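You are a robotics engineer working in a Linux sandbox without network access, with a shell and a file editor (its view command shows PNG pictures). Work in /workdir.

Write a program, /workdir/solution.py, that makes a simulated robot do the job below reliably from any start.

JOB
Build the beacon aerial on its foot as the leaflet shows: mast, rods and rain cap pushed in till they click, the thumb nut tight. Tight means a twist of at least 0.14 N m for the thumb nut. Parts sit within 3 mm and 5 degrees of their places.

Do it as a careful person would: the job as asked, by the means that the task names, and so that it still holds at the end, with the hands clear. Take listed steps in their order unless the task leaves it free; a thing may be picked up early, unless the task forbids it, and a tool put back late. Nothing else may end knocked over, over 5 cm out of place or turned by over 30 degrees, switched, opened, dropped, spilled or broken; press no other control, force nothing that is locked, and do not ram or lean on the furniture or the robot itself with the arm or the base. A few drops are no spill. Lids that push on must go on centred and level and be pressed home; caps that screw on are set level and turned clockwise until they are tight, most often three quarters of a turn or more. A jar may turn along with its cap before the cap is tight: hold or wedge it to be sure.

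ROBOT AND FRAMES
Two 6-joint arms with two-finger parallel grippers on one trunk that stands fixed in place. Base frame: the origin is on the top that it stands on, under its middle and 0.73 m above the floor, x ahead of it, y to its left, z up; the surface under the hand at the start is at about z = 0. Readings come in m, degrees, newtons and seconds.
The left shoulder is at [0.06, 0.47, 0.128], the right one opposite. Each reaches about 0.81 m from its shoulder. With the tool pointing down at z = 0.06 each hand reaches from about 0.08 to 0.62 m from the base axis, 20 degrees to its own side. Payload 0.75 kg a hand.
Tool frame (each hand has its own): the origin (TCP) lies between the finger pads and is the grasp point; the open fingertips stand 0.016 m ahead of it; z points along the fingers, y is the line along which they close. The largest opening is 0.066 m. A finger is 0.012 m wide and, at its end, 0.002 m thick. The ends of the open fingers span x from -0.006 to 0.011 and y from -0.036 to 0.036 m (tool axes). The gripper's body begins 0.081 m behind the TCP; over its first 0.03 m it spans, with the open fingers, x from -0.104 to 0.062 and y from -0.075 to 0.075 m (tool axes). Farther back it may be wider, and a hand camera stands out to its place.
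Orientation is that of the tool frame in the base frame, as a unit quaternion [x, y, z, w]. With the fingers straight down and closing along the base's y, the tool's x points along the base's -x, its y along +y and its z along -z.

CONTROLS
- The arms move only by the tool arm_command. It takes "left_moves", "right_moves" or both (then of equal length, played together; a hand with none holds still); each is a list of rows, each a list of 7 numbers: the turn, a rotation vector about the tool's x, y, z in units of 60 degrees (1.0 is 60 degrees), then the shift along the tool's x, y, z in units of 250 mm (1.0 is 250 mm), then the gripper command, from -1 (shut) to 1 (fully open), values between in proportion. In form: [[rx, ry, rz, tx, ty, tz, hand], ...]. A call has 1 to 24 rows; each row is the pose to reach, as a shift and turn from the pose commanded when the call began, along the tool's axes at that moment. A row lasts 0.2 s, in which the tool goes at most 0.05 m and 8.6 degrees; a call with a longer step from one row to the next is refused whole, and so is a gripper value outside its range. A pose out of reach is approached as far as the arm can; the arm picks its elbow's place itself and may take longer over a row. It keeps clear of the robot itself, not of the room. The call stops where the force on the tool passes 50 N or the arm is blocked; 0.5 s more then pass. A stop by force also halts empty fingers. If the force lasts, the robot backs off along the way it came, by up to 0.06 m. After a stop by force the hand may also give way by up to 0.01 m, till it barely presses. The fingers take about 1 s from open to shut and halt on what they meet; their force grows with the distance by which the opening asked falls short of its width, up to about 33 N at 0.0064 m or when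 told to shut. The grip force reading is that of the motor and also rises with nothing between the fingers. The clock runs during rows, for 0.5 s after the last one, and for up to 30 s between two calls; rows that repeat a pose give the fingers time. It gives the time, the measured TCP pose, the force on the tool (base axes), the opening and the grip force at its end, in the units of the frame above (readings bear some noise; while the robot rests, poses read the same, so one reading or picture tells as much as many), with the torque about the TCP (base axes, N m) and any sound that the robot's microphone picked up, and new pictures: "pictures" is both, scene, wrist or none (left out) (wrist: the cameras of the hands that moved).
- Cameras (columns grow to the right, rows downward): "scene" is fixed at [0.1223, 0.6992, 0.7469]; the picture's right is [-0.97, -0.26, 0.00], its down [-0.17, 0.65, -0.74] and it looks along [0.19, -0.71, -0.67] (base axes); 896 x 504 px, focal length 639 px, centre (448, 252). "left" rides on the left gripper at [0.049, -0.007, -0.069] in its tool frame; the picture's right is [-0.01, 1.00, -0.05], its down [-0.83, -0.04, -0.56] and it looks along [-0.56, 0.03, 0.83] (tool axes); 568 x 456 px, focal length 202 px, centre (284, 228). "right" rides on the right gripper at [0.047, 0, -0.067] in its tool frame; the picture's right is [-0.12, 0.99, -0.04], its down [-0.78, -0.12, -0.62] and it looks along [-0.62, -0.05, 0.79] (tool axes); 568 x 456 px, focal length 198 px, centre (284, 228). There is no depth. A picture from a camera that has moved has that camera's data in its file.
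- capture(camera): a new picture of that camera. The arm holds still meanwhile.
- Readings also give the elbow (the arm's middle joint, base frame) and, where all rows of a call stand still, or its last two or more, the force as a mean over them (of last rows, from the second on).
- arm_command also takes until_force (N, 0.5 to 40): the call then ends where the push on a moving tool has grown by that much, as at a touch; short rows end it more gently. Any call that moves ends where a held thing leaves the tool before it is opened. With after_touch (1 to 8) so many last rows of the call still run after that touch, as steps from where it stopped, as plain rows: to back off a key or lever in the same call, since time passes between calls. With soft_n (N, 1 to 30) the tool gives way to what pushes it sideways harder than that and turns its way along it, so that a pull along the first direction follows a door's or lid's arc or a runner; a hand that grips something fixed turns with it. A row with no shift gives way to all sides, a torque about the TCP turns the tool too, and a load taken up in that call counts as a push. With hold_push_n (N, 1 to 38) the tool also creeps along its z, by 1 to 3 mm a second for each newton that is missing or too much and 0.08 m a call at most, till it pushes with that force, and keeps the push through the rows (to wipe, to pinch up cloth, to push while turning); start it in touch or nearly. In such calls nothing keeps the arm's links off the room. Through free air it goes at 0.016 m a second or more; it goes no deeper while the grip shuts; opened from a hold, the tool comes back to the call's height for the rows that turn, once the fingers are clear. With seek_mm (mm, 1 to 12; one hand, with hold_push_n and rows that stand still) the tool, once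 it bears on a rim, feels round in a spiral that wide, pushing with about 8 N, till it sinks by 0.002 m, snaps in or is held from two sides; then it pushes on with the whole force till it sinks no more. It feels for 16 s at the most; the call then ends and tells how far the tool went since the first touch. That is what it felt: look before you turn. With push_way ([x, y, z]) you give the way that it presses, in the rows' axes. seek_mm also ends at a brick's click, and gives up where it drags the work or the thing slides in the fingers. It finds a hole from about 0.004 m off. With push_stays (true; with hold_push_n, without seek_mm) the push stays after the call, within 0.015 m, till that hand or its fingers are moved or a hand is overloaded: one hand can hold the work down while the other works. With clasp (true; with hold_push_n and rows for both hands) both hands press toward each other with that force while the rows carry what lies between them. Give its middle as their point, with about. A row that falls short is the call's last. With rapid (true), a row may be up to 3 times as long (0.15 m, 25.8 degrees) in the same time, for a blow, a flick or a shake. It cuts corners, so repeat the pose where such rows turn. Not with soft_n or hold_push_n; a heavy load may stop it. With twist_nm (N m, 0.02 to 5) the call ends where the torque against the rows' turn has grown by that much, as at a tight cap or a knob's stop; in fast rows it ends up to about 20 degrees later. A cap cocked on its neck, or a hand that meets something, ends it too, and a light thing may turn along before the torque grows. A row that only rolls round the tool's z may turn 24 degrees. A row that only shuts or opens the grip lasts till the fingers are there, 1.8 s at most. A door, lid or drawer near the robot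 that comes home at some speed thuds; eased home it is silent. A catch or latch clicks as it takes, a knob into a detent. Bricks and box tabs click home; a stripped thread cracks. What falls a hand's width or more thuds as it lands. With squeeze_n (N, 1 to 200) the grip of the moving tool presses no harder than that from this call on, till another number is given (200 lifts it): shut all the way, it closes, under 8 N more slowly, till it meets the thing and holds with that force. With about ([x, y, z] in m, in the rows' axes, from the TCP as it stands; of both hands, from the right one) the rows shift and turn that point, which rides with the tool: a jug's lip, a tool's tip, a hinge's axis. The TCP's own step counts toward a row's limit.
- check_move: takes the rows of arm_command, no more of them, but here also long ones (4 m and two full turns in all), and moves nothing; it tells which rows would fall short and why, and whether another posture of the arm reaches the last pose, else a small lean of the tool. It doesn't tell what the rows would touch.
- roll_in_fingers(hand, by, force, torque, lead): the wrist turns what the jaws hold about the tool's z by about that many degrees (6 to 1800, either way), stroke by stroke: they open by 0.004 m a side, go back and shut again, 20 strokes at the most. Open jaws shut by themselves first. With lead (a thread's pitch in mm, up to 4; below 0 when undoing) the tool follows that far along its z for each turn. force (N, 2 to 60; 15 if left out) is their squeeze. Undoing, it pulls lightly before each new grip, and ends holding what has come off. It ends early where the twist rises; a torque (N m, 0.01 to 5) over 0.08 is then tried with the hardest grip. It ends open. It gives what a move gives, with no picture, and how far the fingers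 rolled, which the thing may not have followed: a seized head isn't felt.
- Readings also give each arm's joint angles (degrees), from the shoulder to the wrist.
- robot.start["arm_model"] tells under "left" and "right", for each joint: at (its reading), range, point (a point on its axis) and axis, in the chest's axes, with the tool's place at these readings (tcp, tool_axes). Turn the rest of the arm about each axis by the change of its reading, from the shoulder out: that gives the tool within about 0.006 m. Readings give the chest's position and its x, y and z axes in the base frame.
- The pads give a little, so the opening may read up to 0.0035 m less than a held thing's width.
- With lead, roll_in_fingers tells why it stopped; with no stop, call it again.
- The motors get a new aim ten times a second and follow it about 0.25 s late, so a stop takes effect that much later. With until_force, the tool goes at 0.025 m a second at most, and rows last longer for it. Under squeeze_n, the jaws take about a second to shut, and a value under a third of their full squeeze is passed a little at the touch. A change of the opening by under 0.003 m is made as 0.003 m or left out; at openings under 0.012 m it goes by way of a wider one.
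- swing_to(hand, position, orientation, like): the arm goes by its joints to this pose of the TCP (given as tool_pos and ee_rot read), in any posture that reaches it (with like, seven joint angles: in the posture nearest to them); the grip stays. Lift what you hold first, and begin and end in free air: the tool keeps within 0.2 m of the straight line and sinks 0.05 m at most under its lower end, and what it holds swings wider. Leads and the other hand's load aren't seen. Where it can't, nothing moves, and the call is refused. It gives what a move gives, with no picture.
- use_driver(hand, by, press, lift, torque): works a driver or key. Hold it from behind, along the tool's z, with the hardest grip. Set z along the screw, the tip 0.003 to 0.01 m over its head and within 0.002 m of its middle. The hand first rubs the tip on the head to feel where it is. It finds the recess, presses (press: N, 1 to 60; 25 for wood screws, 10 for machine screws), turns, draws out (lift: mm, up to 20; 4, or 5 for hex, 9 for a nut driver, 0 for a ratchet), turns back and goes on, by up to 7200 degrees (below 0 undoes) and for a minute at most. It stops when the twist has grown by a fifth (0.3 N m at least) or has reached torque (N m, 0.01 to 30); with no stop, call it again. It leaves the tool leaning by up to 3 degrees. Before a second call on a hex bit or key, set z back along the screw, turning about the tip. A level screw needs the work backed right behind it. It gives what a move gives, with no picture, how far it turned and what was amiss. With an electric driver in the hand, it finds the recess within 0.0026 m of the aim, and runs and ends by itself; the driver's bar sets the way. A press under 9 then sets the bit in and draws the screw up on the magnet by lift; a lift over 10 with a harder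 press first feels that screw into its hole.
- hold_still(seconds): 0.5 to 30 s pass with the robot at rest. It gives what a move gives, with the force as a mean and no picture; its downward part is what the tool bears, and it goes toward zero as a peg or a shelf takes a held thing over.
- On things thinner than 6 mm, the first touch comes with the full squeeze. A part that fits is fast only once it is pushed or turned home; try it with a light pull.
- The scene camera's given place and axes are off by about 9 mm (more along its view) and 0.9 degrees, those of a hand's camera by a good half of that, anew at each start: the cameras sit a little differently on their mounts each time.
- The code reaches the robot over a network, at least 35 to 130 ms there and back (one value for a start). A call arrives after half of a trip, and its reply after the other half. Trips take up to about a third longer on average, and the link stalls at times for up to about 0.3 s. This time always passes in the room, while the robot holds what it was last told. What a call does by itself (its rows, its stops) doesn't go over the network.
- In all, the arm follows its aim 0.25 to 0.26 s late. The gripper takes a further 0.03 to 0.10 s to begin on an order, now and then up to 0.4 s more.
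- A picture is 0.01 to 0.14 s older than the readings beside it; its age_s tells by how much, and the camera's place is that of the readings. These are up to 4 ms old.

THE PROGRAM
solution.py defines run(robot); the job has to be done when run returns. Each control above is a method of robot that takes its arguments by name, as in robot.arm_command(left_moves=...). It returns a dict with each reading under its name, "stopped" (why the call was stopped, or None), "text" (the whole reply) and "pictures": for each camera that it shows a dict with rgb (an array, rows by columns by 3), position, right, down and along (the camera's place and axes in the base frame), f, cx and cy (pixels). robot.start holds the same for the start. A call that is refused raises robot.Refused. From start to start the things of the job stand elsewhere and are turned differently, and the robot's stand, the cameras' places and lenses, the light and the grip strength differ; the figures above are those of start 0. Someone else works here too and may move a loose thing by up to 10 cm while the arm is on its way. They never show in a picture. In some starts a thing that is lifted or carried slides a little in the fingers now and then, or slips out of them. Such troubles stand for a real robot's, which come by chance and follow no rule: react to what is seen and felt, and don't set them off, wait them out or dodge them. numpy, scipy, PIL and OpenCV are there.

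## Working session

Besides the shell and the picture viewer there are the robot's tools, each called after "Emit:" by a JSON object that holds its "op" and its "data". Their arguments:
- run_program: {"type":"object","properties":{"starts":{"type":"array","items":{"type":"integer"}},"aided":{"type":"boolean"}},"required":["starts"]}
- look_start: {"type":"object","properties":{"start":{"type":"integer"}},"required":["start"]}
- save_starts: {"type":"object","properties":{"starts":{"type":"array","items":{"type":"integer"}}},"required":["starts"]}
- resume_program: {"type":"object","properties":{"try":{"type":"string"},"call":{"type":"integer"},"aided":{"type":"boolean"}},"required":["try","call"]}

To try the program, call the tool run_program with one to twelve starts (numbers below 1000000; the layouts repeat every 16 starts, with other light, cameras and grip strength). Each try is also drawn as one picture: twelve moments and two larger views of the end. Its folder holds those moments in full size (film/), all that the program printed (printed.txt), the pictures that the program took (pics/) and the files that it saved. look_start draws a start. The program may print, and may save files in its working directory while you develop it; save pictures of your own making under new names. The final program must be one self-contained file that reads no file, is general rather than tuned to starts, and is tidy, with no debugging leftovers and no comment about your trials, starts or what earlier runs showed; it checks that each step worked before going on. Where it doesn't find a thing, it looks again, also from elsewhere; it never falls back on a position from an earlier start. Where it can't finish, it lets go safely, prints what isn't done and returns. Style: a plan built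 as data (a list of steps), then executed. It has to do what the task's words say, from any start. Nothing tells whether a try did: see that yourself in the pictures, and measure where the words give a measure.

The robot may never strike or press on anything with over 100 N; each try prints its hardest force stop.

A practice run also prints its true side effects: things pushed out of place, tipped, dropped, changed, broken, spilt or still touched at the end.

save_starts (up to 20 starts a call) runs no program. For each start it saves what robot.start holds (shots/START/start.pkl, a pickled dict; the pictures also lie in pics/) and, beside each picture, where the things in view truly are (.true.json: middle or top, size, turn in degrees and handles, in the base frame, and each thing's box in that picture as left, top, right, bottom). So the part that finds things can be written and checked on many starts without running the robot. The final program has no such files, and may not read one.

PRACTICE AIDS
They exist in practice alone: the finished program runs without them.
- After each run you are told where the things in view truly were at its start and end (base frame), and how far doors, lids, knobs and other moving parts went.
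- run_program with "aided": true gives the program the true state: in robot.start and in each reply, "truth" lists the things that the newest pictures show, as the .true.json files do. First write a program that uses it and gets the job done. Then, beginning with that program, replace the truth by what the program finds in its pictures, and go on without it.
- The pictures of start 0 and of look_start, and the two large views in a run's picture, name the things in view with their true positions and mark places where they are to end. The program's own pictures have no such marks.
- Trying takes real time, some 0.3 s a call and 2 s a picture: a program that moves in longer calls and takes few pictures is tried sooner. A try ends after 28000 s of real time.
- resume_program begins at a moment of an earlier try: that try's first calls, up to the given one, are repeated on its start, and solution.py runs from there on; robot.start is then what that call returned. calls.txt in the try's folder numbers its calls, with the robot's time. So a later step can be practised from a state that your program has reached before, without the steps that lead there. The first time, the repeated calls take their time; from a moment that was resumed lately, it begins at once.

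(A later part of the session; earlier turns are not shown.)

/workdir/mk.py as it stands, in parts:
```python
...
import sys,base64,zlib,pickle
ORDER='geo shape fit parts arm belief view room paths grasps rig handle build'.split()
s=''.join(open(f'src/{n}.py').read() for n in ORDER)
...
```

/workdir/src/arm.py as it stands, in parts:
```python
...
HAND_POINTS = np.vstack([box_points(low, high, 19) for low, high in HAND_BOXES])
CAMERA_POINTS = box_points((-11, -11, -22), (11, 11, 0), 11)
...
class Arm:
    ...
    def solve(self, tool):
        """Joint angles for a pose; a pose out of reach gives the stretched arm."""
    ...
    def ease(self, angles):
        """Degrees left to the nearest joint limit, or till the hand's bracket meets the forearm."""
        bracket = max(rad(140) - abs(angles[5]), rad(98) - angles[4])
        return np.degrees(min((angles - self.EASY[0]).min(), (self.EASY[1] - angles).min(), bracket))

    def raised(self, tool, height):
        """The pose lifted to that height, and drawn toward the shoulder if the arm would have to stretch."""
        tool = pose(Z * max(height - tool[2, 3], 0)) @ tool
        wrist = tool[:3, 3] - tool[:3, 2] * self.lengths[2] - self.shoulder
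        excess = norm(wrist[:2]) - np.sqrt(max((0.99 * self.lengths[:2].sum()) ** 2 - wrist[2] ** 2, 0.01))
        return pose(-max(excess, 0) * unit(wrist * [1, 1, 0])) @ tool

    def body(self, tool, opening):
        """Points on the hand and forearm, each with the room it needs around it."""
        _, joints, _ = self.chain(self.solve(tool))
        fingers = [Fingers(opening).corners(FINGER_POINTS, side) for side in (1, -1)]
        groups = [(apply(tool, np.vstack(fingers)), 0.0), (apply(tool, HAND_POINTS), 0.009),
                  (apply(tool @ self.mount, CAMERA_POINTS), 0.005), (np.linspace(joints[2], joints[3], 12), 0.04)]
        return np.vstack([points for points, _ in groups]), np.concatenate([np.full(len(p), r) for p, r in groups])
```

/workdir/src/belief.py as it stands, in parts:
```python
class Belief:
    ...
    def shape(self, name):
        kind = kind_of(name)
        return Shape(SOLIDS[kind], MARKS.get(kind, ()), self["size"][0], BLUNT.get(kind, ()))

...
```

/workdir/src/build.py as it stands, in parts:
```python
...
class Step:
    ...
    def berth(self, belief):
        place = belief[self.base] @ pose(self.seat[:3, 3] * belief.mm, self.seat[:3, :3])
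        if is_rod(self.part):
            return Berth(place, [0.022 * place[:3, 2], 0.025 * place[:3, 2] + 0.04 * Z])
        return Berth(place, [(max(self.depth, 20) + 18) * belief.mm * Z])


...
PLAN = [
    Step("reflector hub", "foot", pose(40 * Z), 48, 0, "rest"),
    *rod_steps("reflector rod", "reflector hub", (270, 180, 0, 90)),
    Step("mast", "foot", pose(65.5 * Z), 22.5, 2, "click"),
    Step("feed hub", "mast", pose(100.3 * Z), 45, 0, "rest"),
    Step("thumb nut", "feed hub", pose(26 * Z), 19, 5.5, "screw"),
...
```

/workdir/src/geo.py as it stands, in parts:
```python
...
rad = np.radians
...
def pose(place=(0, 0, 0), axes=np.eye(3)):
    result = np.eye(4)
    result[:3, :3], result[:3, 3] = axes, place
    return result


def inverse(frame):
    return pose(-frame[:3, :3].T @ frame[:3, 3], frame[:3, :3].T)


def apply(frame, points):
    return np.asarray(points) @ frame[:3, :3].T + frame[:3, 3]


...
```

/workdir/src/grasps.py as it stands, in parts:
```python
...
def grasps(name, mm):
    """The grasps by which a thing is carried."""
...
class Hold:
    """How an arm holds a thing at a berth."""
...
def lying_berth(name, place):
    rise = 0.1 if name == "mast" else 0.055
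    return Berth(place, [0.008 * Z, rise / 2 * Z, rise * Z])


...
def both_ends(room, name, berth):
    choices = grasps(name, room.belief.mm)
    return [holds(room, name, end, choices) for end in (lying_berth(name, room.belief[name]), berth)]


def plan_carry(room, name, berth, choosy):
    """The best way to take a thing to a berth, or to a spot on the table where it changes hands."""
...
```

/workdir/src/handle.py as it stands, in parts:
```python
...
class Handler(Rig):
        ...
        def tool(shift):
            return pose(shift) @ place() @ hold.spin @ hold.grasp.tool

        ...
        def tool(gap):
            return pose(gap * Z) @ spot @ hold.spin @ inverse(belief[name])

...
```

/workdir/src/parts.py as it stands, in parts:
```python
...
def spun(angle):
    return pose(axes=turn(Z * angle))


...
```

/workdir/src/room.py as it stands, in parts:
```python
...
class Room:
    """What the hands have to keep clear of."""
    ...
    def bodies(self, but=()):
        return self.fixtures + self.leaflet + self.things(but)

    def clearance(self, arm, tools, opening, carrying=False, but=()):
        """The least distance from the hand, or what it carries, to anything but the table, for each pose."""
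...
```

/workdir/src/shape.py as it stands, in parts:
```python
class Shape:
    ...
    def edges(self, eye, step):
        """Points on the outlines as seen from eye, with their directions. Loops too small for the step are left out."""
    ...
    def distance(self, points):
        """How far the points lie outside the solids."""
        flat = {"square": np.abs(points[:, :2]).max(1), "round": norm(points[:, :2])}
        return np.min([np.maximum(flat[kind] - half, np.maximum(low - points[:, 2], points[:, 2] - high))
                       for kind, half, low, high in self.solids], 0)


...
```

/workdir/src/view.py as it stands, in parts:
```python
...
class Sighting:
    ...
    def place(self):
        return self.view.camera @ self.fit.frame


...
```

```bash
cd /workdir && cat src/arm.py src/parts.py src/fit.py; cat dbg.py d1.py
```

```text
def box_points(low, high, gap):
    counts = np.ceil((np.subtract(high, low)) / gap).astype(int) + 1
    grid = np.stack(np.meshgrid(*map(np.linspace, low, high, counts)), -1).reshape(-1, 3)
    return grid[((grid == low) | (grid == high)).any(1)] / 1000


HAND_BOXES = (((-46, -75, -100), (22, 75, -78)), ((-32, -38, -160), (32, 38, -100)), ((-25, -32, -225), (25, 32, -160)),
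              ((-120, -28, -145), (-40, 28, -92)))
HAND_POINTS = np.vstack([box_points(low, high, 19) for low, high in HAND_BOXES])
CAMERA_POINTS = box_points((-11, -11, -22), (11, 11, 0), 11)
FINGER_SECTIONS = ((16, -0.6, 9.2, 0, 1.6), (8, -3.5, 10.8, 0.8, 5), (0, -6.5, 12.4, 1.6, 9), (-14, -12, 15, 3, 15),
                   (-30, -18, 18, 5, 28), (-46, -24, 20, 6, 32), (-64, -30, 20, 8, 32))
FINGER_POINTS = [(x, out, z) for z, back, front, inner, outer in FINGER_SECTIONS
                 for x in (back, (back + front) / 2, front) for out in (inner, outer)]
OPEN = 0.066
STALL_LAG = 0.05


class Arm:
    """Kinematics of one arm, and what was last read from it and asked of it."""

    ELBOW_BEND = np.arctan(0.2)
    SAG = rad([0, 0.8, 0.2, 0, 0, 0])
    STIFFNESS = np.array([55, 265, 230, 70, 130, 50])
    EASY = rad([[-140, -80, 28, -100, 15, -168], [140, 66, 170, 100, 121, 168]])

    def __init__(self, side, start):
        model = start["arm_model"][side]
        chain = np.vstack([np.array(model["point"])[[1, 3, 5]], model["tcp"]])
        self.side, self.sign = side, 1 if side == "left" else -1
        self.shoulder = chain[0] + start["chest position"]
        self.lengths = norm(np.diff(chain, axis=0))
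        self.take(start)
        self.commanded, self.opening, self.holds, self.balks = self.read, OPEN, None, []
        self.friction, self.wound = rad([0.15, 0.55, 0.25, 0.15, 0.15, 0.15]), np.zeros(6)
        self.mount = inverse(self.read) @ Picture(start["pictures"][side]).stated

    def take(self, reply):
        side, mirror = self.side, -self.sign
        self.read = pose(reply[f"{side}_tool_pos"], Rotation.from_quat(reply[f"{side}_ee_rot"]).as_matrix())
        self.angles = rad(np.delete(reply[f"{side}_joint angles"], 2)) * [mirror, 1, 1, mirror, 1, mirror]
        self.width, self.torque = reply[f"{side}_width"], np.array(reply[f"{side}_torque"])
        self.force = np.array(reply[f"{side}_wrist_force"])  # dev

    def order(self, tool):
        """Notes a command, and how far it winds each joint up against its friction."""
        self.wound = np.clip(self.wound + self.solve(tool) - self.solve(self.commanded), -self.friction, self.friction)
        self.commanded = pose(tool[:3, 3], turn(turn_vector(tool)))

    @property
    def lead(self):
        """How far each joint's command is ahead of its reading."""
        return wrap(self.solve(self.commanded) - self.solve(self.read))

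    def balks_near(self, tools):
        """How often the arm has been stopped near any of the poses."""
        return sum(any(norm((tool - balk)[:3, 3]) < 0.04 and np.trace(tool[:3, :3].T @ balk[:3, :3]) > 2.7 for tool in tools)
                   for balk in self.balks)

    def chain(self, angles):
        """The tool's pose, and a point and the axis of each joint."""
        upper, fore, hand = self.lengths
        waist = turn(Z * angles[0])
        elbow = self.shoulder + waist @ turn(Y * (angles[1] + self.ELBOW_BEND))[:, 2] * upper
        forearm = waist @ turn(Y * (angles[1] + angles[2])) @ turn(Z * angles[3])
        wrist = elbow + forearm[:, 2] * fore
        tool = forearm @ turn(Y * angles[4]) @ turn(Z * angles[5])
        points = np.array([self.shoulder, self.shoulder, elbow, wrist, wrist, wrist])
        axes = np.array([Z, waist[:, 1], waist[:, 1], forearm[:, 2], forearm[:, 1], tool[:, 2]])
        return pose(wrist + tool[:, 2] * hand, tool), points, axes

    def forward(self, angles):
        return self.chain(angles)[0]

    def rates(self, angles):
        """Shift and turn of the tool, in its own axes, for each joint."""
        tool, points, axes = self.chain(angles)
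        return np.hstack([np.cross(axes, tool[:3, 3] - points) @ tool[:3, :3], axes @ tool[:3, :3]]).T

    def give(self, tool, way):
        """How far the tool gives way for each newton with which it pushes that way."""
        levers = self.rates(self.solve(tool))[:3].T @ (way @ tool[:3, :3])
        return levers ** 2 @ (1 / self.STIFFNESS)

    def solve(self, tool):
        """Joint angles for a pose; a pose out of reach gives the stretched arm."""
        upper, fore, hand = self.lengths
        wrist = tool[:3, 3] - tool[:3, 2] * hand - self.shoulder
        reach = np.clip(norm(wrist), 0.05, upper + fore - 1e-6)
        waist = np.arctan2(wrist[1], wrist[0])
        lift = np.arctan2(norm(wrist[:2]), wrist[2]) - np.arccos((upper ** 2 + reach ** 2 - fore ** 2) / (2 * upper * reach))
        bend = np.arccos((reach ** 2 - upper ** 2 - fore ** 2) / (2 * upper * fore))
        rest = (turn(Z * waist) @ turn(Y * (lift + bend))).T @ tool[:3, :3]
        return np.array([waist, lift - self.ELBOW_BEND, bend + self.ELBOW_BEND, np.arctan2(rest[1, 2], rest[0, 2]),
                         np.arccos(np.clip(rest[2, 2], -1, 1)), np.arctan2(rest[2, 1], -rest[2, 0])])

    def ease(self, angles):
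        """Degrees left to the nearest joint limit, or till the hand's bracket meets the forearm."""
        bracket = max(rad(140) - abs(angles[5]), rad(98) - angles[4])
        return np.degrees(min((angles - self.EASY[0]).min(), (self.EASY[1] - angles).min(), bracket))

    def raised(self, tool, height):
        """The pose lifted to that height, and drawn toward the shoulder if the arm would have to stretch."""
        tool = pose(Z * max(height - tool[2, 3], 0)) @ tool
        wrist = tool[:3, 3] - tool[:3, 2] * self.lengths[2] - self.shoulder
        excess = norm(wrist[:2]) - np.sqrt(max((0.99 * self.lengths[:2].sum()) ** 2 - wrist[2] ** 2, 0.01))
        return pose(-max(excess, 0) * unit(wrist * [1, 1, 0])) @ tool

    def body(self, tool, opening):
        """Points on the hand and forearm, each with the room it needs around it."""
        _, joints, _ = self.chain(self.solve(tool))
        fingers = [Fingers(opening).corners(FINGER_POINTS, side) for side in (1, -1)]
        groups = [(apply(tool, np.vstack(fingers)), 0.0), (apply(tool, HAND_POINTS), 0.009),
                  (apply(tool @ self.mount, CAMERA_POINTS), 0.005), (np.linspace(joints[2], joints[3], 12), 0.04)]
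        return np.vstack([points for points, _ in groups]), np.concatenate([np.full(len(p), r) for p, r in groups])


SOCKETS = [("round", 3, 25 * side + 12.5 * Z, side) for side in (X, Y, -X, -Y)]
ROD = [("round", 2.4, 0.8, 12.1), ("round", 6.4, 12.1, 39.9)]
SOLIDS = {
    "foot": [("square", 55, 0, 6), ("round", 19.8, 6, 38), ("square", 7, 38, 86)],
    "reflector hub": [("square", 25, 0, 26)],
    "feed hub": [("square", 25, 0, 26), ("round", 17.5, 26, 32)],
    "mast": [("square", 11, 0, 100.5), ("square", 7, 100.5, 123), ("round", 2.8, 123, 145)],
    "block": [("square", 25, 0, 8), ("square", 7, 8, 22)],
    "thumb nut": [("round", 8, 0, 7.4), ("round", 13, 7.4, 15.9)],
    "rain cap": [("round", 21, 0, 24), ("round", 19.1, 24, 27.2)],
    "reflector rod": ROD + [("round", 4, 39.9, 177.5)],
    "dipole rod": ROD + [("round", 4, 39.9, 157.5)],
}
MARKS = {
    "foot": [("round", 2.8, (x, y, 9), Z) for x in (43, -43) for y in (43, -43)],
    "reflector hub": [("square", 7.3, 26 * Z, Z)],
    "feed hub": [("square", 7.3, 26 * Z, Z), ("round", 14.8, 32 * Z, Z), *SOCKETS],
    "thumb nut": [("round", 2.8, 15.9 * Z, Z)],
    "reflector rod": [("round", 1.6, 0 * Z, Z)],
    "dipole rod": [("round", 1.6, 0 * Z, Z)],
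}
BLUNT = {"rain cap": [24]}
# Ranges of brightness, red over blue and both over green, as logarithms against the table's colour.
TINTS = {
    "grey": ((-0.9, -0.7, -0.2), (0.6, -0.09, 0.33)),
    "black": ((-2.8, -0.7, -0.2), (0.05, -0.08, 0.33)),
    "white": ((0.1, -0.7, -0.2), (1.4, -0.03, 0.33)),
    "silver": ((-0.5, -0.7, -0.2), (1.4, -0.05, 0.33)),
    "brass": ((-1.0, 0.02, -1.4), (1.2, 1.4, 0.05)),
    "plug": ((-1.0, -0.12, -1.2), (1.2, 1.2, 0.06)),
    "orange": ((-0.5, 0.3, -2.0), (1.0, 3.0, 0.3)),
    "red": ((-0.9, 0.1, 0.25), (0.9, 2.0, 2.0)),
}
RING = np.array([turn(Z * rad(angle))[0] for angle in range(0, 360, 45)])
SLEEVE = np.array(list(product([0], (-3.5, 3.5), (18, 26, 34))))
PATCHES = {
    "foot": {"grey": 38 * RING + 6 * Z},
    "reflector hub": {"black": 18 * RING + 26 * Z},
    "feed hub": {"white": 22 * RING + 26 * Z},
    "mast": {"silver": 9 * RING[::2] + 100 * Z},
    "thumb nut": {"brass or white": 8 * RING + 16 * Z},
    "rain cap": {"orange": 13 * RING + 24 * Z},
    "reflector rod": {"black": SLEEVE, "plug": np.outer([3, 5, 7], Z), "silver": np.outer([48, 60, 72, 84], Z)},
    "dipole rod": {"red": SLEEVE, "plug or white": np.outer([3, 5, 7], Z)},
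}


def kind_of(name):
    return name.rstrip(" 0123456789")


def is_rod(name):
    return kind_of(name).endswith("rod")


def is_round(name):
    return SOLIDS[kind_of(name)][0][0] == "round"


def spun(angle):
    return pose(axes=turn(Z * angle))


def nearest_spin(name, frame, other):
    """The turn about the thing's own axis that leaves it looking the same and brings frame nearest to other."""
    between = frame[:3, :3].T @ other[:3, :3]
    angle = np.arctan2(between[1, 0] - between[0, 1], between[0, 0] + between[1, 1])
    return spun(angle if is_round(name) else np.round(angle / rad(90)) * rad(90))


class Fingers:
    """Both fingers at one opening, in the tool frame. Corners are (x, outward, z) in mm."""

    OUTLINES = (((8.2, 0.05, 16), (0.4, 0.05, 16)), ((-1.3, 0.3, 14), (-22.7, 6.16, -44.5)),
                ((9.4, 2.0, 15), (15.3, 15.05, -14.5)))
    HULL = ((9.2, 0, 16), (-0.6, 0, 16), (9.2, 1.6, 16), (23.4, 33, -55), (-30, 8.2, -65), (15, 8.2, -65), (15, 40, -65))

    def __init__(self, width):
        self.width, self.scale = width, 1.0

    def corners(self, corners, side):
        return (np.array(corners) / 1000 + Y * self.width / 2) * [1, side, 1]

    def edges(self, eye, step):
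        pieces = [line(*self.corners(ends, side), step / 2) for side in (1, -1) for ends in self.OUTLINES]
        return [np.vstack(column) for column in zip(*pieces)]

    def hides(self, eye, points):
        return np.zeros(len(points), bool)

    def cover(self, picture, tool):
        """Marks the pixels that the fingers take up."""
        for side in (1, -1):
            outline = picture.pixels(apply(tool, self.corners(self.HULL, side)))
            cv2.fillConvexPoly(picture.free, cv2.convexHull(np.rint(outline).astype(np.int32)), 0)
        picture.free = cv2.erode(picture.free, np.ones((7, 7), np.uint8))


def nudge(step):
    return pose(step[:3], turn(step[3:]))


def twist(frame):
    return np.r_[frame[:3, 3], turn_vector(frame)]


def adjoint(frame):
    """Carries a small shift and turn from a frame to the frame it is given in."""
    axes = frame[:3, :3]
    return np.block([[axes, np.cross(frame[:3, 3], axes.T).T], [np.zeros((3, 3)), axes]])


def spread(mm, degrees):
    """Covariance of a pose from its standard deviations."""
    return np.diag(np.r_[np.ones(3) * mm / 1000, np.ones(3) * rad(degrees)] ** 2)


def carried(covariance, frame):
    return adjoint(frame) @ covariance @ adjoint(frame).T


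def visible(picture, points, bodies):
    seen = (points[:, 2] > 0.015) & picture.shows(picture.pixels(points))
    for shape, frame in bodies:
        back = inverse(frame)
        seen[seen] = ~shape.hides(back[:3, 3], apply(back, points[seen]))
    return seen


def outline(picture, shape, frame, blockers=(), spacing=4):
    """The visible edge points of a shape, with their normals in the picture. Blockers are (shape, frame) pairs."""
    points, directions = shape.edges(inverse(frame)[:3, 3], max(norm(frame[:3, 3]), 0.07) * spacing / picture.focal)
    points, directions = apply(frame, points), directions @ frame[:3, :3].T
    seen = visible(picture, points, [(shape, frame), *blockers]) & (norm(np.cross(unit(points), directions)) > 0.15)
    return points[seen], picture.normals(points[seen], directions[seen])


def pixel_rates(picture, points, frame):
    """How the points' pixels move with a small shift and turn of their frame."""
    rates = np.zeros((len(points), 2, 3))
    rates[:, 0, 0] = rates[:, 1, 1] = 1
    rates[:, :, 2] = -points[:, :2] / points[:, 2:]
    rates = rates @ frame[:3, :3] * (picture.focal / points[:, 2])[:, None, None]
    return np.concatenate([rates, np.cross(apply(inverse(frame), points)[:, None], rates)], 2)


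def coarse_step(picture, points, normals, rates, frame, prior):
    """Searches the prior's range for the step that lays most edge points on edges of their own slant."""
    root = np.linalg.cholesky(prior)
    _, gains, modes = np.linalg.svd(rates @ root / np.sqrt(len(rates)), full_matrices=False)
    steps, some = modes @ root.T, slice(None, None, len(points) // 70 + 1)
    points, slants = np.float32(points[some]), slant_of(normals[some])
    own = apply(inverse(frame), points)
    moves = np.float32([(step[:3] + np.cross(step[3:], own)) @ frame[:3, :3].T for step in steps])
    draws, width = np.random.default_rng(0), max(1.5, gains[0] / 3)
    kept = int(np.clip(6 * gains[0], 20, 80))
    tries = np.vstack([np.zeros(6), 1.1 * draws.standard_normal((40 * kept, 6))])
    while True:
        pixels = picture.pixels(points + np.tensordot(np.float32(tries), moves, 1))
        best = tries[np.argsort(0.004 * (tries ** 2).sum(1) - picture.nearness(pixels, slants, width).mean(1))[:kept]]
        if width < 1.2:
            return best[0] @ steps
        jitter = np.minimum(0.6 * width / gains, 0.5) * draws.standard_normal((12 * kept, 6))
        tries, width = np.vstack([best, np.repeat(best, 12, 0) + jitter]), 0.85 * width


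@dataclass
class Fit:
    """A pose in the camera's frame, what the picture alone knows of it, and the share of edges found."""

    frame: np.ndarray
    information: np.ndarray
    share: float
    count: int
    size: float


def fit(picture, shape, guess, prior, blockers=()):
    """Lays the edges of a shape on those in the picture."""
    frame, result = guess, Fit(guess, np.zeros((6, 6)), 0.0, 0, shape.scale)
    pull = np.linalg.inv(prior)
    for width in (None, None, 1.6, 0.9, 0.6):
        points, normals = outline(picture, shape, frame, blockers, 3 if width else 4)
        if len(points) < 10:
            return result
        rates = np.einsum("ni,nij->nj", normals, pixel_rates(picture, points, frame))
        if width is None:
            frame = frame @ nudge(coarse_step(picture, points, normals, rates, frame, prior))
            continue
        offsets, strength = picture.crossings(picture.pixels(points), normals, 4)
        trust = np.where(strength > 1.5, strength / (strength + 6), 0)
        step, rows, gone = np.zeros(6), np.arange(len(points)), twist(inverse(guess) @ frame)
        for _ in range(5):
            misses = offsets - (rates @ step)[:, None]
            weights = trust / (1 + (misses / width) ** 2) ** 2
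            pick = weights.argmax(1)
            weighted = rates.T * weights[rows, pick] / EDGE_NOISE ** 2
            step = np.linalg.solve(weighted @ rates + pull, weighted @ offsets[rows, pick] - pull @ gone)
        frame = frame @ nudge(step)
        found = (np.abs(misses[rows, pick]) < 0.8) & (strength[rows, pick] > 2.5)
        found &= picture.nearness(picture.pixels(points), slant_of(normals), 2.1) > 0.5
        result = Fit(frame, weighted @ rates, found.mean(), int(found.sum()), shape.scale)
    return result


# ---- development hooks
import pickle, base64, zlib, traceback
np.set_printoptions(precision=1, suppress=True, linewidth=200)
_log = open('log.txt', 'w'); _n = [0]; _t = [0]; _views = []; _truth = [[]]
def note(*a): print('[%d %.0fs]' % (_n[0], _t[0]), *a, file=_log, flush=True)
_take = Rig.take
def _take2(self, reply):
    _n[0] += 1; _t[0] = reply['time_s']
    if reply.get('pictures'): _truth[0] = reply.get('truth', [])
    extra = [l for l in reply['text'].split('\n') if l.strip() and not l.startswith(('time_s', 'left_', 'right_', 'chest', 'stops so far')) and 'icture' not in l and 'joints allow' not in l]
    if extra: note('TEXT', extra)
    return _take(self, reply)
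Rig.take = _take2
_last = [None]
def report(b, tag, step):
    d = b.offset(step); note(tag, step.part, d[:3, 3] * 1e3, np.degrees(turn_vector(d @ nearest_spin(step.part, d, np.eye(4)))))
def truth_of(name): return [(t['yaw'], t['foot_top_z'][0]) for t in _truth[0] if t['name'] == name]
_track = Rig.track
def _track2(self, view, name, *a, **k):
    ok = _track(self, view, name, *a, **k); shape, guess, f, bl = _last[0]; d = twist(inverse(guess) @ f.frame); p = view.picture
    note('  track', name, 'ok' if ok else 'NO', '%.2f/%d' % (f.share, f.count), d[:3] * 1e3, np.degrees(d[3:]), 's %.3f' % self.belief['size'][0])
    if not hasattr(view, 'im'):
        view.im = cv2.resize((255 * (p.rgb[:, :, ::-1] / 255) ** .7).astype(np.uint8), None, fx=2, fy=2, interpolation=cv2.INTER_CUBIC)
        view.rec = dict(data=view.data, mount=view.arm.mount, width=view.arm.width, holds=view.arm.holds, side=view.arm.side, fits={}, truth=_truth[0])
    for q in p.pixels(outline(p, shape, f.frame, bl)[0]): cv2.circle(view.im, tuple(np.rint(q * 2 + .5).astype(int).tolist()), 1, (0, 255, 0) if ok else (0, 0, 255), -1)
    view.rec['fits'][name] = dict(frame=f.frame, guess=guess, share=f.share, size=f.size, blockers=[(s.solids, fr) for s, fr in bl]); view.rec['camera'] = view.camera
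    cv2.imwrite('o%04d.jpg' % view.n, view.im); pickle.dump(view.rec, open('v%04d.pkl' % view.n, 'wb'))
    return ok
Rig.track = _track2
_vinit = View.__init__
def _vinit2(self, belief, arm, data): _vinit(self, belief, arm, data); self.data = data; self.n = _n[0]
View.__init__ = _vinit2
def checkpoint(b, index):
    plain = lambda bodies: [(s.__dict__, f) for s, f in bodies]
    rest = {k: v for k, v in b.__dict__.items() if k not in ('robot', 'arms', 'belief', 'room', 'views', 'hold')}
    rest['hold'] = b.hold and (b.arms.index(b.hold.arm), b.hold.grasp.__dict__, b.hold.spin)
    pickle.dump(dict(n=_n[0], index=index, arms=[a.__dict__ for a in b.arms], belief=b.belief.__dict__, fixtures=plain(b.room.fixtures), racks=plain(b.room.racks), leaflet=plain(b.room.leaflet), rest=rest), open('state%d.pkl' % index, 'wb'))
    note('CHECKPOINT', index)
def restore(robot, blob):
    s = pickle.loads(zlib.decompress(base64.b64decode(blob)))
    def make(cls, d): o = cls.__new__(cls); o.__dict__.update(d); return o
    b = make(Builder, s['rest']); b.robot = robot; b.arms = [make(Arm, {**Arm(d['side'], pickle.loads(MODEL)).__dict__, **d}) for d in s['arms']]; b.belief = make(Belief, s['belief']); b.room = Room(b.belief, b.arms)
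    b.room.fixtures, b.room.racks, b.room.leaflet = ([(make(Shape, dict(d, blunt=[])), f) for d, f in s[k]] for k in ('fixtures', 'racks', 'leaflet')); _n[0] = s['n']
    h = s['rest'].get('hold'); b.hold = h and Hold(b.arms[h[0]], make(Grasp, h[1]), h[2], 0, 0)
    for a in b.arms: old = a.read; a.take(robot.start); note('restore off', (a.read - old)[:3, 3] * 1e3)
    return b, s['index']
_play = Rig.play; _moves = []
def _play2(self, arm, poses, **k):
    try: return _play(self, arm, poses, **k)
    finally:
        _moves.append(dict(n=_n[0], side=arm.side, cmd=arm.solve(poses[-1]), q=arm.solve(arm.read), angles=arm.angles, force=arm.force, rows=len(poses), holds=arm.holds, read=arm.read))
        if len(_moves) % 20 == 0 or len(_moves) < 90: pickle.dump(_moves, open('moves.pkl', 'wb'))
Rig.play = _play2
def run(robot):
    if STATE: b,i0=restore(robot,STATE); i0=b.__dict__.get('at',i0)
    else: b=Builder(robot); i0=None
    try:
        if i0 is None: b.take_stock(); b.at=-1; checkpoint(b,99); i0=-1
        if i0<0:
            way=b.in_the_way(); note('ASIDE',way)
            for name in way: b.persist(b.set_aside,name)
        for i in range(max(i0,0),13):
            if i!=i0: b.clicked=False
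            b.at=i; checkpoint(b,i)
            if not b.persist(b.mount,PLAN[i]): note('FAILED',i); break
        else: note('ALL DONE'); b.at=13; checkpoint(b,13)
    except Trouble as t: note('FAILED',t)
    b.stand_back()
```

```bash
cd /workdir && ls runs/030_start18/state* runs/030_start22/state2??.pkl runs/030_start22/state8??.pkl runs/030_start5/state4??.pkl runs/030_start24/state*; grep -n -B3 -A22 "PLAN dipole rod 1" runs/030_start18/log.txt | grep -v "inch\|push" | cut -c1-170 | head -60; cat an32.py | head -30
```

```text
runs/030_start18/state0.pkl
runs/030_start18/state1.pkl
runs/030_start18/state100.pkl
runs/030_start18/state1037.pkl
runs/030_start18/state2.pkl
runs/030_start18/state3.pkl
runs/030_start18/state4.pkl
runs/030_start18/state5.pkl
runs/030_start18/state6.pkl
runs/030_start18/state7.pkl
runs/030_start18/state8.pkl
runs/030_start18/state847.pkl
runs/030_start18/state885.pkl
runs/030_start18/state923.pkl
runs/030_start18/state961.pkl
runs/030_start18/state99.pkl
runs/030_start18/state999.pkl
runs/030_start22/state804.pkl
runs/030_start22/state842.pkl
runs/030_start22/state880.pkl
runs/030_start24/state0.pkl
runs/030_start24/state1.pkl
runs/030_start24/state10.pkl
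runs/030_start24/state100.pkl
runs/030_start24/state2.pkl
runs/030_start24/state3.pkl
runs/030_start24/state4.pkl
runs/030_start24/state5.pkl
runs/030_start24/state6.pkl
runs/030_start24/state7.pkl
runs/030_start24/state8.pkl
runs/030_start24/state9.pkl
runs/030_start24/state903.pkl
runs/030_start24/state973.pkl
runs/030_start24/state975.pkl
runs/030_start24/state977.pkl
runs/030_start24/state979.pkl
runs/030_start24/state981.pkl
runs/030_start24/state983.pkl
runs/030_start24/state985.pkl
runs/030_start24/state987.pkl
runs/030_start24/state989.pkl
runs/030_start24/state99.pkl
runs/030_start24/state991.pkl
runs/030_start24/state993.pkl
runs/030_start24/state995.pkl
runs/030_start5/state495.pkl
436-[590 891s]   track feed hub ok 0.75/203 [-0.6  1.   0.7] [-0.3  0.2  1.4] s 0.981
437-[590 891s] RESULT thumb nut [ 0.4 -0.5 -1.2] [ 1.3  1.6 -0. ]
438-[590 891s] CHECKPOINT 8
439:[590 891s] PLAN dipole rod 1 right -1.9 [201.7 -34.6   7.1]
440-[592 899s]   track dipole rod 1 ok 0.88/100 [-0.1  0.4 -0.4] [-0.2  0.1  0. ] s 0.981
441-[594 902s]   track dipole rod 1 ok 0.89/123 [ 0.2 -0.1  0. ] [-0.  -0.3  0. ] s 0.981
442-[596 904s]   track dipole rod 1 ok 0.84/151 [ 0.  -0.  -0.3] [-0.  -0.1  0. ] s 0.981
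443-[601 910s] grip dipole rod 1 11.3 of 12.6
444-[603 913s]   track dipole rod 1 ok 0.75/117 [0.7 1.  0.1] [ 0.2  1.2 -0. ] s 0.981
445-[606 922s]   track dipole rod 1 ok 0.85/129 [ 0.9 -0.1 -0. ] [-0.1 -1.8 -0. ] s 0.981
452-[623 952s] LOCATED dipole rod 1 [202.5 -33.6   3.9] 1.19 1
453-[629 966s] LOCATED dipole rod 1 [202.5 -34.2   5.1] 1.14 1
454-[635 980s] LOCATED dipole rod 1 [202.5 -34.1   4.1] 1.07 1
455-[641 994s] LOCATED dipole rod 1 [202.4 -34.1   5.3] 1.11 1
456-[647 1008s] LOCATED dipole rod 1 [202.6 -34.2   4.2] 1.18 1
457-[647 1008s] TROUBLE the dipole rod 1 could not be taken up
458-[647 1008s] CHECKPOINT 847
459-[655 1025s] LOCATED dipole rod 1 [202.8 -34.2   3.7] 1.13 1
460-[661 1039s] LOCATED dipole rod 1 [202.5 -34.2   5.1] 1.06 1
461-[667 1053s] LOCATED dipole rod 1 [202.4 -34.1   5.6] 1.15 1
__name__='x'; exec(open('an23.py').read())
def worst(R,arm,tool,opening,carrying=False,but=()):
    pts,room=arm.body(tool,opening); lab=['finger']*84+['hand']*len(HAND_POINTS)+['cam']*len(CAMERA_POINTS)+['fore']*12
    if carrying: l=apply(tool@R.belief[arm.holds],R.belief.shape(arm.holds).edges(X,.006)[0]); pts=np.vstack([pts,l]); room=np.pad(room,(0,len(l))); lab+=['load']*len(l)
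    names=['polebase','pole','baseL','baseR','block','leaflet']+[n for n in R.belief.things if n!=arm.holds and n not in but]
    out=[(round(float((s.distance(apply(inverse(f),pts))-room).min()*1e3)),n,lab[(s.distance(apply(inverse(f),pts))-room).argmin()]) for n,(s,f) in zip(names,R.bodies(but))]
    return min(out)
for k in map(int,sys.argv[1:]):
    b=world(k); B,R=b.belief,b.room; print('==',k)
    def relay(n,c):
        print('aside',n,B[n][:2,3],c.spot[:2,3],desc(n,c.take,B[n]),'%.1f %.1f'%(c.take.merit,c.give.merit),worst(R,c.take.arm,B[n]@c.take.spin@c.take.grasp.tool,c.take.grasp.opening,but=[n])); B.values[n]=c.spot; return True
    b.relay=relay
    for n in b.in_the_way(): b.set_aside(n)
    for st in PLAN:
        n=st.part; be=st.berth(B); t0=time.time(); o=plan_carry(R,n,be,True); t0=time.time()-t0
        if t0>5: print(n,'time %.0f'%t0)
        if o is None: print(n,'FAIL',[len(x) for x in both_ends(R,n,be)],B[n][:3,3])
        else:
            if o.spot is not None: B.values[n]=o.spot; o=plan_carry(R,n,be,False)
            h,g=o.take,o.give; a=pose(lying_berth(n,B[n]).shifts[-1])@B[n]@h.spin@h.grasp.tool; h.arm.holds=n; B.values[n]=inverse(h.grasp.tool); h.arm.width=h.grasp.width
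            rt,sp=route(R,h.arm,a,pose(be.shifts[-1])@be.place@g.spin@g.grasp.tool)
            if sp<0:
                W=[worst(R,h.arm,t,h.arm.width,True) for t in rt]; i=W.index(min(W)); E=[h.arm.ease(h.arm.solve(t)) for t in rt]; j=np.argmin(E)
                print(n,'spare %.0f'%(sp*1e3),W[i],i,len(rt),'ends',W[0],W[-1],'ease %.0f'%E[j],j,np.degrees(h.arm.solve(rt[j])).round(),'zmax %.2f'%max(t[2,3] for t in rt))
            h.arm.holds=None
        B.values[n]=be.placels: cannot access 'runs/030_start22/state2??.pkl': No such file or directory
```

```bash
cd /workdir && cat an23.py | head -30; cat mk.py; cat > st.py <<'EOF'
# load a checkpoint offline
import sys,pickle,time,glob
exec(''.join(open('src/%s.py'%m).read() for m in 'geo shape fit parts arm belief view room paths grasps rig handle build'.split()))
np.set_printoptions(precision=1, suppress=True, linewidth=200)
def note(*a): pass
def load(path):
    s=pickle.load(open(path,'rb'))
    def make(cls, d): o = cls.__new__(cls); o.__dict__.update(d); return o
    b = make(Builder, s['rest']); b.arms = [make(Arm, d) for d in s['arms']]; b.belief = make(Belief, s['belief']); b.room = Room(b.belief, b.arms)
    b.room.fixtures, b.room.racks, b.room.leaflet = ([(make(Shape, dict(d, blunt=[])), f) for d, f in s[k]] for k in ('fixtures', 'racks', 'leaflet'))
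    h = s['rest'].get('hold'); b.hold = h and Hold(b.arms[h[0]], make(Grasp, h[1]), h[2], 0, 0)
    return b
def worst(R,arm,tool,opening,carrying=False,but=()):
    pts,room=arm.body(tool,opening); lab=['finger']*84+['hand']*len(HAND_POINTS)+['cam']*len(CAMERA_POINTS)+['fore']*12
    if carrying: l=apply(tool@R.belief[arm.holds],R.belief.shape(arm.holds).edges(X,.006)[0]); pts=np.vstack([pts,l]); room=np.pad(room,(0,len(l))); lab+=['load']*len(l)
    names=['polebase','pole','baseL','baseR','block','leaflet']+[n for n in R.belief.things if n!=arm.holds and n not in but]
    out=[(round(float((s.distance(apply(inverse(f),pts))-room).min()*1e3)),n,lab[(s.distance(apply(inverse(f),pts))-room).argmin()]) for n,(s,f) in zip(names,R.bodies(but))]
    return min(out)
EOF
cat > an52.py <<'EOF'
exec(open('st.py').read())
for p,n in (('runs/030_start18/state847.pkl','dipole rod 1'),('runs/030_start22/state804.pkl','dipole rod 1'),('runs/030_start5/state495.pkl','reflector rod 1')):
    b=load(p); B,R=b.belief,b.room; st=next(s for s in PLAN if s.part==n); be=st.berth(B)
    print(p,B[n][:3,3]*1e3,B[n][:3,2]*100,'foot',B['foot'][:3,3]*1e3)
    t,g=both_ends(R,n,be); print(len(t),len(g))
    for l in (t,g): print([(h.arm.side,round(h.merit,1),round(h.grasp.merit,2)) for h in l])
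    print(plan_carry(R,n,be,False))
EOF
python3 an52.py
```

```text
exec(open('sv.py').read()); exec(''.join(open(f'src/{n}.py').read() for n in('rig','handle','build')))
import time
def desc(n,h,pl):
    T=pl@h.spin@h.grasp.tool; g=h.grasp.tool
    return '%s%s%.0f/r%.0f'%(h.arm.side[0].upper(),'f' if is_rod(n) and g[2,0]>0 else '',np.degrees(np.arcsin(-g[2,2] if is_rod(n) else g[0,2])),abs(np.degrees(np.arcsin(T[2,1]))))
def world(k):
    start,log=load(k); arms=[Arm(s,start) for s in('left','right')]; B=Belief(arms); P=true_poses(truths([start]+log))[0]; B.values['size'][:]=SC[k]; R=Room(B,arms)
    B.put('foot',pickle.load(open(f'v/B{k}.pkl','rb'))['values']['foot'],spread(1,1))
    for kd in('reflector rod','dipole rod'):
        ns=sorted(n for n in P if kind_of(n)==kd); P.update(zip(ns,sorted([P[n] for n in ns],key=lambda p:norm((p-B['foot'])[:3,3]))))
    for n in P:
        if kind_of(n) in PATCHES: B.put(n,P[n],spread(1,1)); R.add_holder(n)
    R.place_leaflet(P['leaflet']@spun(rad(90))@pose(-.087*X) if 'leaflet' in P else {7:pose((.634,.122,0))@spun(-.16),9:pose((.652,-.028,0))@spun(-.21),12:pose((.619,-.082,0)),15:pose((.631,.02,0))@spun(-.18)}[k])
    b=Builder.__new__(Builder); b.arms,b.belief,b.room=arms,B,R
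    return b
if __name__=='__main__':
  for k in map(int,sys.argv[1:]):
    b=world(k); B,R=b.belief,b.room; t0=time.time(); print(k,end=' ')
    def relay(n,c): B.values[n]=c.spot; print('aside',n,c.spot[:2,3],'%.1f'%-c.merit,end=' '); return True
    b.relay=relay; way=b.in_the_way(); print(way,end=' ')
    for n in way: b.set_aside(n)
    for st in PLAN:
        n=st.part; be=st.berth(B); o=plan_carry(R,n,be,True)
        if o is None: print('|',n,'FAIL',end=' ')
        else:
            m=o.merit
            if o.spot is not None: B.values[n]=o.spot; o=plan_carry(R,n,be,False); print('|>',end=''); assert o.spot is None
            h,g=o.take,o.give; a=pose(lying_berth(n,B[n]).shifts[-1])@B[n]@h.spin@h.grasp.tool; h.arm.holds=n; B.values[n]=inverse(h.grasp.tool); h.arm.width=h.grasp.width
            rt,sp=route(R,h.arm,a,pose(be.shifts[-1])@be.place@g.spin@g.grasp.tool); h.arm.holds=None
            print('|',desc(n,g,be.place),'%.1f'%-m,*(['ROUTE%.0f'%(sp*1e3)] if sp<0 else []),end='')
"""python3 mk.py driver.py [statefile]  -> dev solution.py ;  python3 mk.py -> final"""
import sys,base64,zlib,pickle
ORDER='geo shape fit parts arm belief view room paths grasps rig handle build'.split()
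s=''.join(open(f'src/{n}.py').read() for n in ORDER)
if len(sys.argv)>1:
    s+=open('dbg.py').read(); st=None
    if len(sys.argv)>2: raw=open(sys.argv[2],'rb').read(); st=base64.b64encode(zlib.compress(raw)); print('resume at call',pickle.loads(raw)['n'])
    m=pickle.load(open('shots/4/start.pkl','rb'))
    for p in m['pictures'].values(): p['rgb']=[[[0]*3]*8]*8
    s+=f'STATE={st!r}\nMODEL={pickle.dumps(m)!r}\n'+open(sys.argv[1]).read()+'''
_run=run
def run(robot):
    try: _run(robot)
    except Exception: note('CRASH',traceback.format_exc())
'''
else: s=''.join(l for l in s.splitlines(True) if not l.rstrip().endswith('# dev'))
open('solution.py','w').write(s); compile(s,'solution.py','exec'); print(len(s.split('\n')),'lines')
runs/030_start18/state847.pkl [202.4 -34.2   4.7] [-85.9 -51.1  -3.3] foot [303.  -24.4   0.2]
0 18
[]
[('left', np.float64(-0.3), 0.0), ('left', np.float64(-0.5), -0.18), ('left', np.float64(-0.7), -0.33), ('left', np.float64(-0.8), -0.33), ('left', np.float64(-0.8), -0.51), ('left', np.float64(-0.9), -0.6), ('left', np.float64(-1.0), -0.51), ('left', np.float64(-1.1), -0.78), ('left', np.float64(-1.2), -0.93), ('left', np.float64(-1.4), -1.1), ('left', np.float64(-1.6), -1.1), ('left', np.float64(-1.6), -0.8), ('left', np.float64(-1.7), -0.93), ('left', np.float64(-1.7), -0.62), ('right', np.float64(-2.3), -0.62), ('left', np.float64(-2.3), -1.41), ('right', np.float64(-2.4), -0.8), ('left', np.float64(-3.5), -1.23)]
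None
runs/030_start22/state804.pkl [132.   52.    4.3] [ 50.7 -86.2  -2.5] foot [297.4 -32.    0.2]
0 18
[]
[('left', np.float64(-0.3), 0.0), ('left', np.float64(-0.5), -0.18), ('left', np.float64(-0.7), -0.33), ('left', np.float64(-0.8), -0.33), ('left', np.float64(-0.8), -0.51), ('left', np.float64(-1.0), -0.6), ('left', np.float64(-1.0), -0.51), ('left', np.float64(-1.1), -0.78), ('left', np.float64(-1.2), -0.93), ('left', np.float64(-1.4), -1.1), ('left', np.float64(-1.6), -1.1), ('left', np.float64(-1.6), -0.8), ('left', np.float64(-1.8), -0.93), ('left', np.float64(-1.8), -0.62), ('right', np.float64(-2.0), -0.8), ('right', np.float64(-2.1), -0.62), ('left', np.float64(-2.3), -1.41), ('left', np.float64(-3.4), -1.23)]
None
runs/030_start5/state495.pkl [149.3  14.8   6. ] [ 86.2 -50.5  -4.5] foot [372.9  38.4   0.1]
0 18
[]
[('right', np.float64(-0.3), 0.0), ('right', np.float64(-0.5), -0.18), ('right', np.float64(-0.7), -0.33), ('right', np.float64(-0.8), -0.33), ('right', np.float64(-0.9), -0.51), ('right', np.float64(-1.0), -0.6), ('right', np.float64(-1.0), -0.51), ('right', np.float64(-1.1), -0.78), ('right', np.float64(-1.3), -0.93), ('right', np.float64(-1.4), -1.1), ('left', np.float64(-1.5), -0.62), ('right', np.float64(-1.6), -1.1), ('left', np.float64(-1.6), -0.8), ('right', np.float64(-1.6), -0.8), ('right', np.float64(-1.7), -0.93), ('right', np.float64(-1.7), -0.62), ('right', np.float64(-2.3), -1.41), ('right', np.float64(-3.8), -1.23)]
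None
```

```bash
cd /workdir && cat > an53.py <<'EOF'
exec(open('st.py').read())
for p,n in (('runs/030_start18/state847.pkl','dipole rod 1'),('runs/030_start22/state804.pkl','dipole rod 1'),('runs/030_start5/state495.pkl','reflector rod 1')):
    b=load(p); B,R=b.belief,b.room; print(p)
    be=lying_berth(n,B[n])
    for arm in b.arms:
      for g in grasps(n,B.mm)[::2]:
        a=min(range(0,360,15),key=lambda a:(be.place@spun(rad(a))@g.tool)[2,2]); tool=be.place@spun(rad(a))@g.tool
        tools=[tool]+[pose(s)@tool for s in be.shifts]; e=min(arm.ease(arm.solve(t)) for t in tools)
        over=[arm.raised(tools[-1], height) for height in np.arange(tools[-1][2, 3] + 0.03, 0.2, 0.03)]
        ga,h=R.clearance(arm,tools+over,g.opening,but=[n])
        if e>0: print(arm.side,'%.2f'%g.merit,'ease %.0f'%e,'roll %.0f'%np.degrees(tool[2,1]),'gap %.1f h %.1f'%(ga.min()*1e3,h.min()*1e3),min(worst(R,arm,t,g.opening,but=[n]) for t in tools+over))
EOF
python3 an53.py
```

```text
runs/030_start18/state847.pkl
left -0.62 ease 25 roll 0 gap 12.5 h -5.1 (13, 'reflector rod 2', 'finger')
left -0.33 ease 22 roll 0 gap 16.5 h -4.5 (17, 'reflector rod 2', 'finger')
left 0.00 ease 17 roll 0 gap 12.1 h -5.0 (12, 'polebase', 'hand')
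left -0.33 ease 10 roll 0 gap 0.0 h -5.0 (0, 'polebase', 'hand')
left -1.23 ease 25 roll -0 gap -20.0 h -4.7 (-20, 'feed hub', 'hand')
left -0.93 ease 22 roll -0 gap -17.2 h -4.7 (-17, 'feed hub', 'hand')
left -0.60 ease 18 roll -0 gap -6.2 h -5.7 (-6, 'feed hub', 'hand')
left -0.93 ease 11 roll -0 gap 11.5 h -6.3 (11, 'reflector rod 2', 'hand')
right -0.62 ease 24 roll 0 gap 9.8 h -5.1 (10, 'feed hub', 'cam')
right -0.33 ease 35 roll 0 gap 16.5 h -4.5 (17, 'reflector rod 2', 'finger')
right 0.00 ease 27 roll 0 gap 12.1 h -5.0 (12, 'polebase', 'hand')
right -0.33 ease 21 roll 0 gap 0.0 h -5.0 (0, 'polebase', 'hand')
right -1.23 ease 36 roll -0 gap -20.0 h -4.7 (-20, 'feed hub', 'hand')
right -0.93 ease 39 roll -0 gap -17.2 h -4.7 (-17, 'feed hub', 'hand')
right -0.60 ease 27 roll -0 gap -6.2 h -5.7 (-6, 'feed hub', 'hand')
right -0.93 ease 21 roll -0 gap 11.5 h -6.3 (11, 'reflector rod 2', 'hand')
runs/030_start22/state804.pkl
left -0.62 ease 33 roll 0 gap 11.2 h -5.3 (11, 'reflector rod 4', 'finger')
left -0.33 ease 35 roll 0 gap 14.8 h -4.7 (15, 'reflector rod 4', 'finger')
left 0.00 ease 27 roll 0 gap 3.2 h -5.1 (3, 'reflector rod 2', 'hand')
left -0.33 ease 13 roll 0 gap -9.8 h -5.2 (-10, 'reflector rod 2', 'hand')
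left -1.23 ease 11 roll -0 gap 7.3 h -4.9 (7, 'polebase', 'hand')
left -0.93 ease 6 roll -0 gap 13.2 h -4.8 (13, 'reflector rod 4', 'finger')
left -0.60 ease 4 roll -0 gap 15.4 h -5.9 (15, 'reflector rod 4', 'finger')
right -0.62 ease 13 roll 0 gap 11.2 h -5.3 (11, 'reflector rod 4', 'finger')
right -0.33 ease 28 roll 0 gap 14.8 h -4.7 (15, 'reflector rod 4', 'finger')
right 0.00 ease 33 roll 0 gap 3.2 h -5.1 (3, 'reflector rod 2', 'hand')
right -0.33 ease 23 roll 0 gap -9.8 h -5.2 (-10, 'reflector rod 2', 'hand')
right -1.23 ease 23 roll -0 gap 7.3 h -4.9 (7, 'polebase', 'hand')
right -0.93 ease 30 roll -0 gap 13.2 h -4.8 (13, 'reflector rod 4', 'finger')
right -0.60 ease 34 roll -0 gap 15.4 h -5.9 (15, 'reflector rod 4', 'finger')
right -0.93 ease 24 roll -0 gap 9.1 h -6.5 (9, 'reflector rod 4', 'hand')
runs/030_start5/state495.pkl
left -0.62 ease 35 roll 0 gap 23.2 h -4.1 (23, 'mast', 'hand')
left -0.33 ease 30 roll 0 gap 26.6 h -3.7 (27, 'mast', 'hand')
left 0.00 ease 22 roll 0 gap 23.0 h -4.1 (23, 'mast', 'hand')
left -0.33 ease 13 roll 0 gap 21.9 h -4.1 (22, 'mast', 'hand')
left -1.23 ease 34 roll -0 gap 13.8 h -3.8 (14, 'polebase', 'hand')
left -0.93 ease 21 roll -0 gap 24.6 h -3.9 (25, 'mast', 'hand')
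left -0.60 ease 7 roll -0 gap 22.8 h -4.9 (23, 'mast', 'hand')
right -0.62 ease 28 roll 0 gap 23.2 h -4.1 (23, 'mast', 'hand')
right -0.33 ease 34 roll 0 gap 26.6 h -3.7 (27, 'mast', 'hand')
right 0.00 ease 34 roll 0 gap 23.0 h -4.1 (23, 'mast', 'hand')
right -0.33 ease 33 roll 0 gap 21.9 h -4.1 (22, 'mast', 'hand')
right -1.23 ease 31 roll -0 gap 13.8 h -3.8 (14, 'polebase', 'hand')
right -0.93 ease 33 roll -0 gap 24.6 h -3.9 (25, 'mast', 'hand')
right -0.60 ease 34 roll -0 gap 22.8 h -4.9 (23, 'mast', 'hand')
right -0.93 ease 33 roll -0 gap 23.0 h -5.5 (23, 'mast', 'hand')
```

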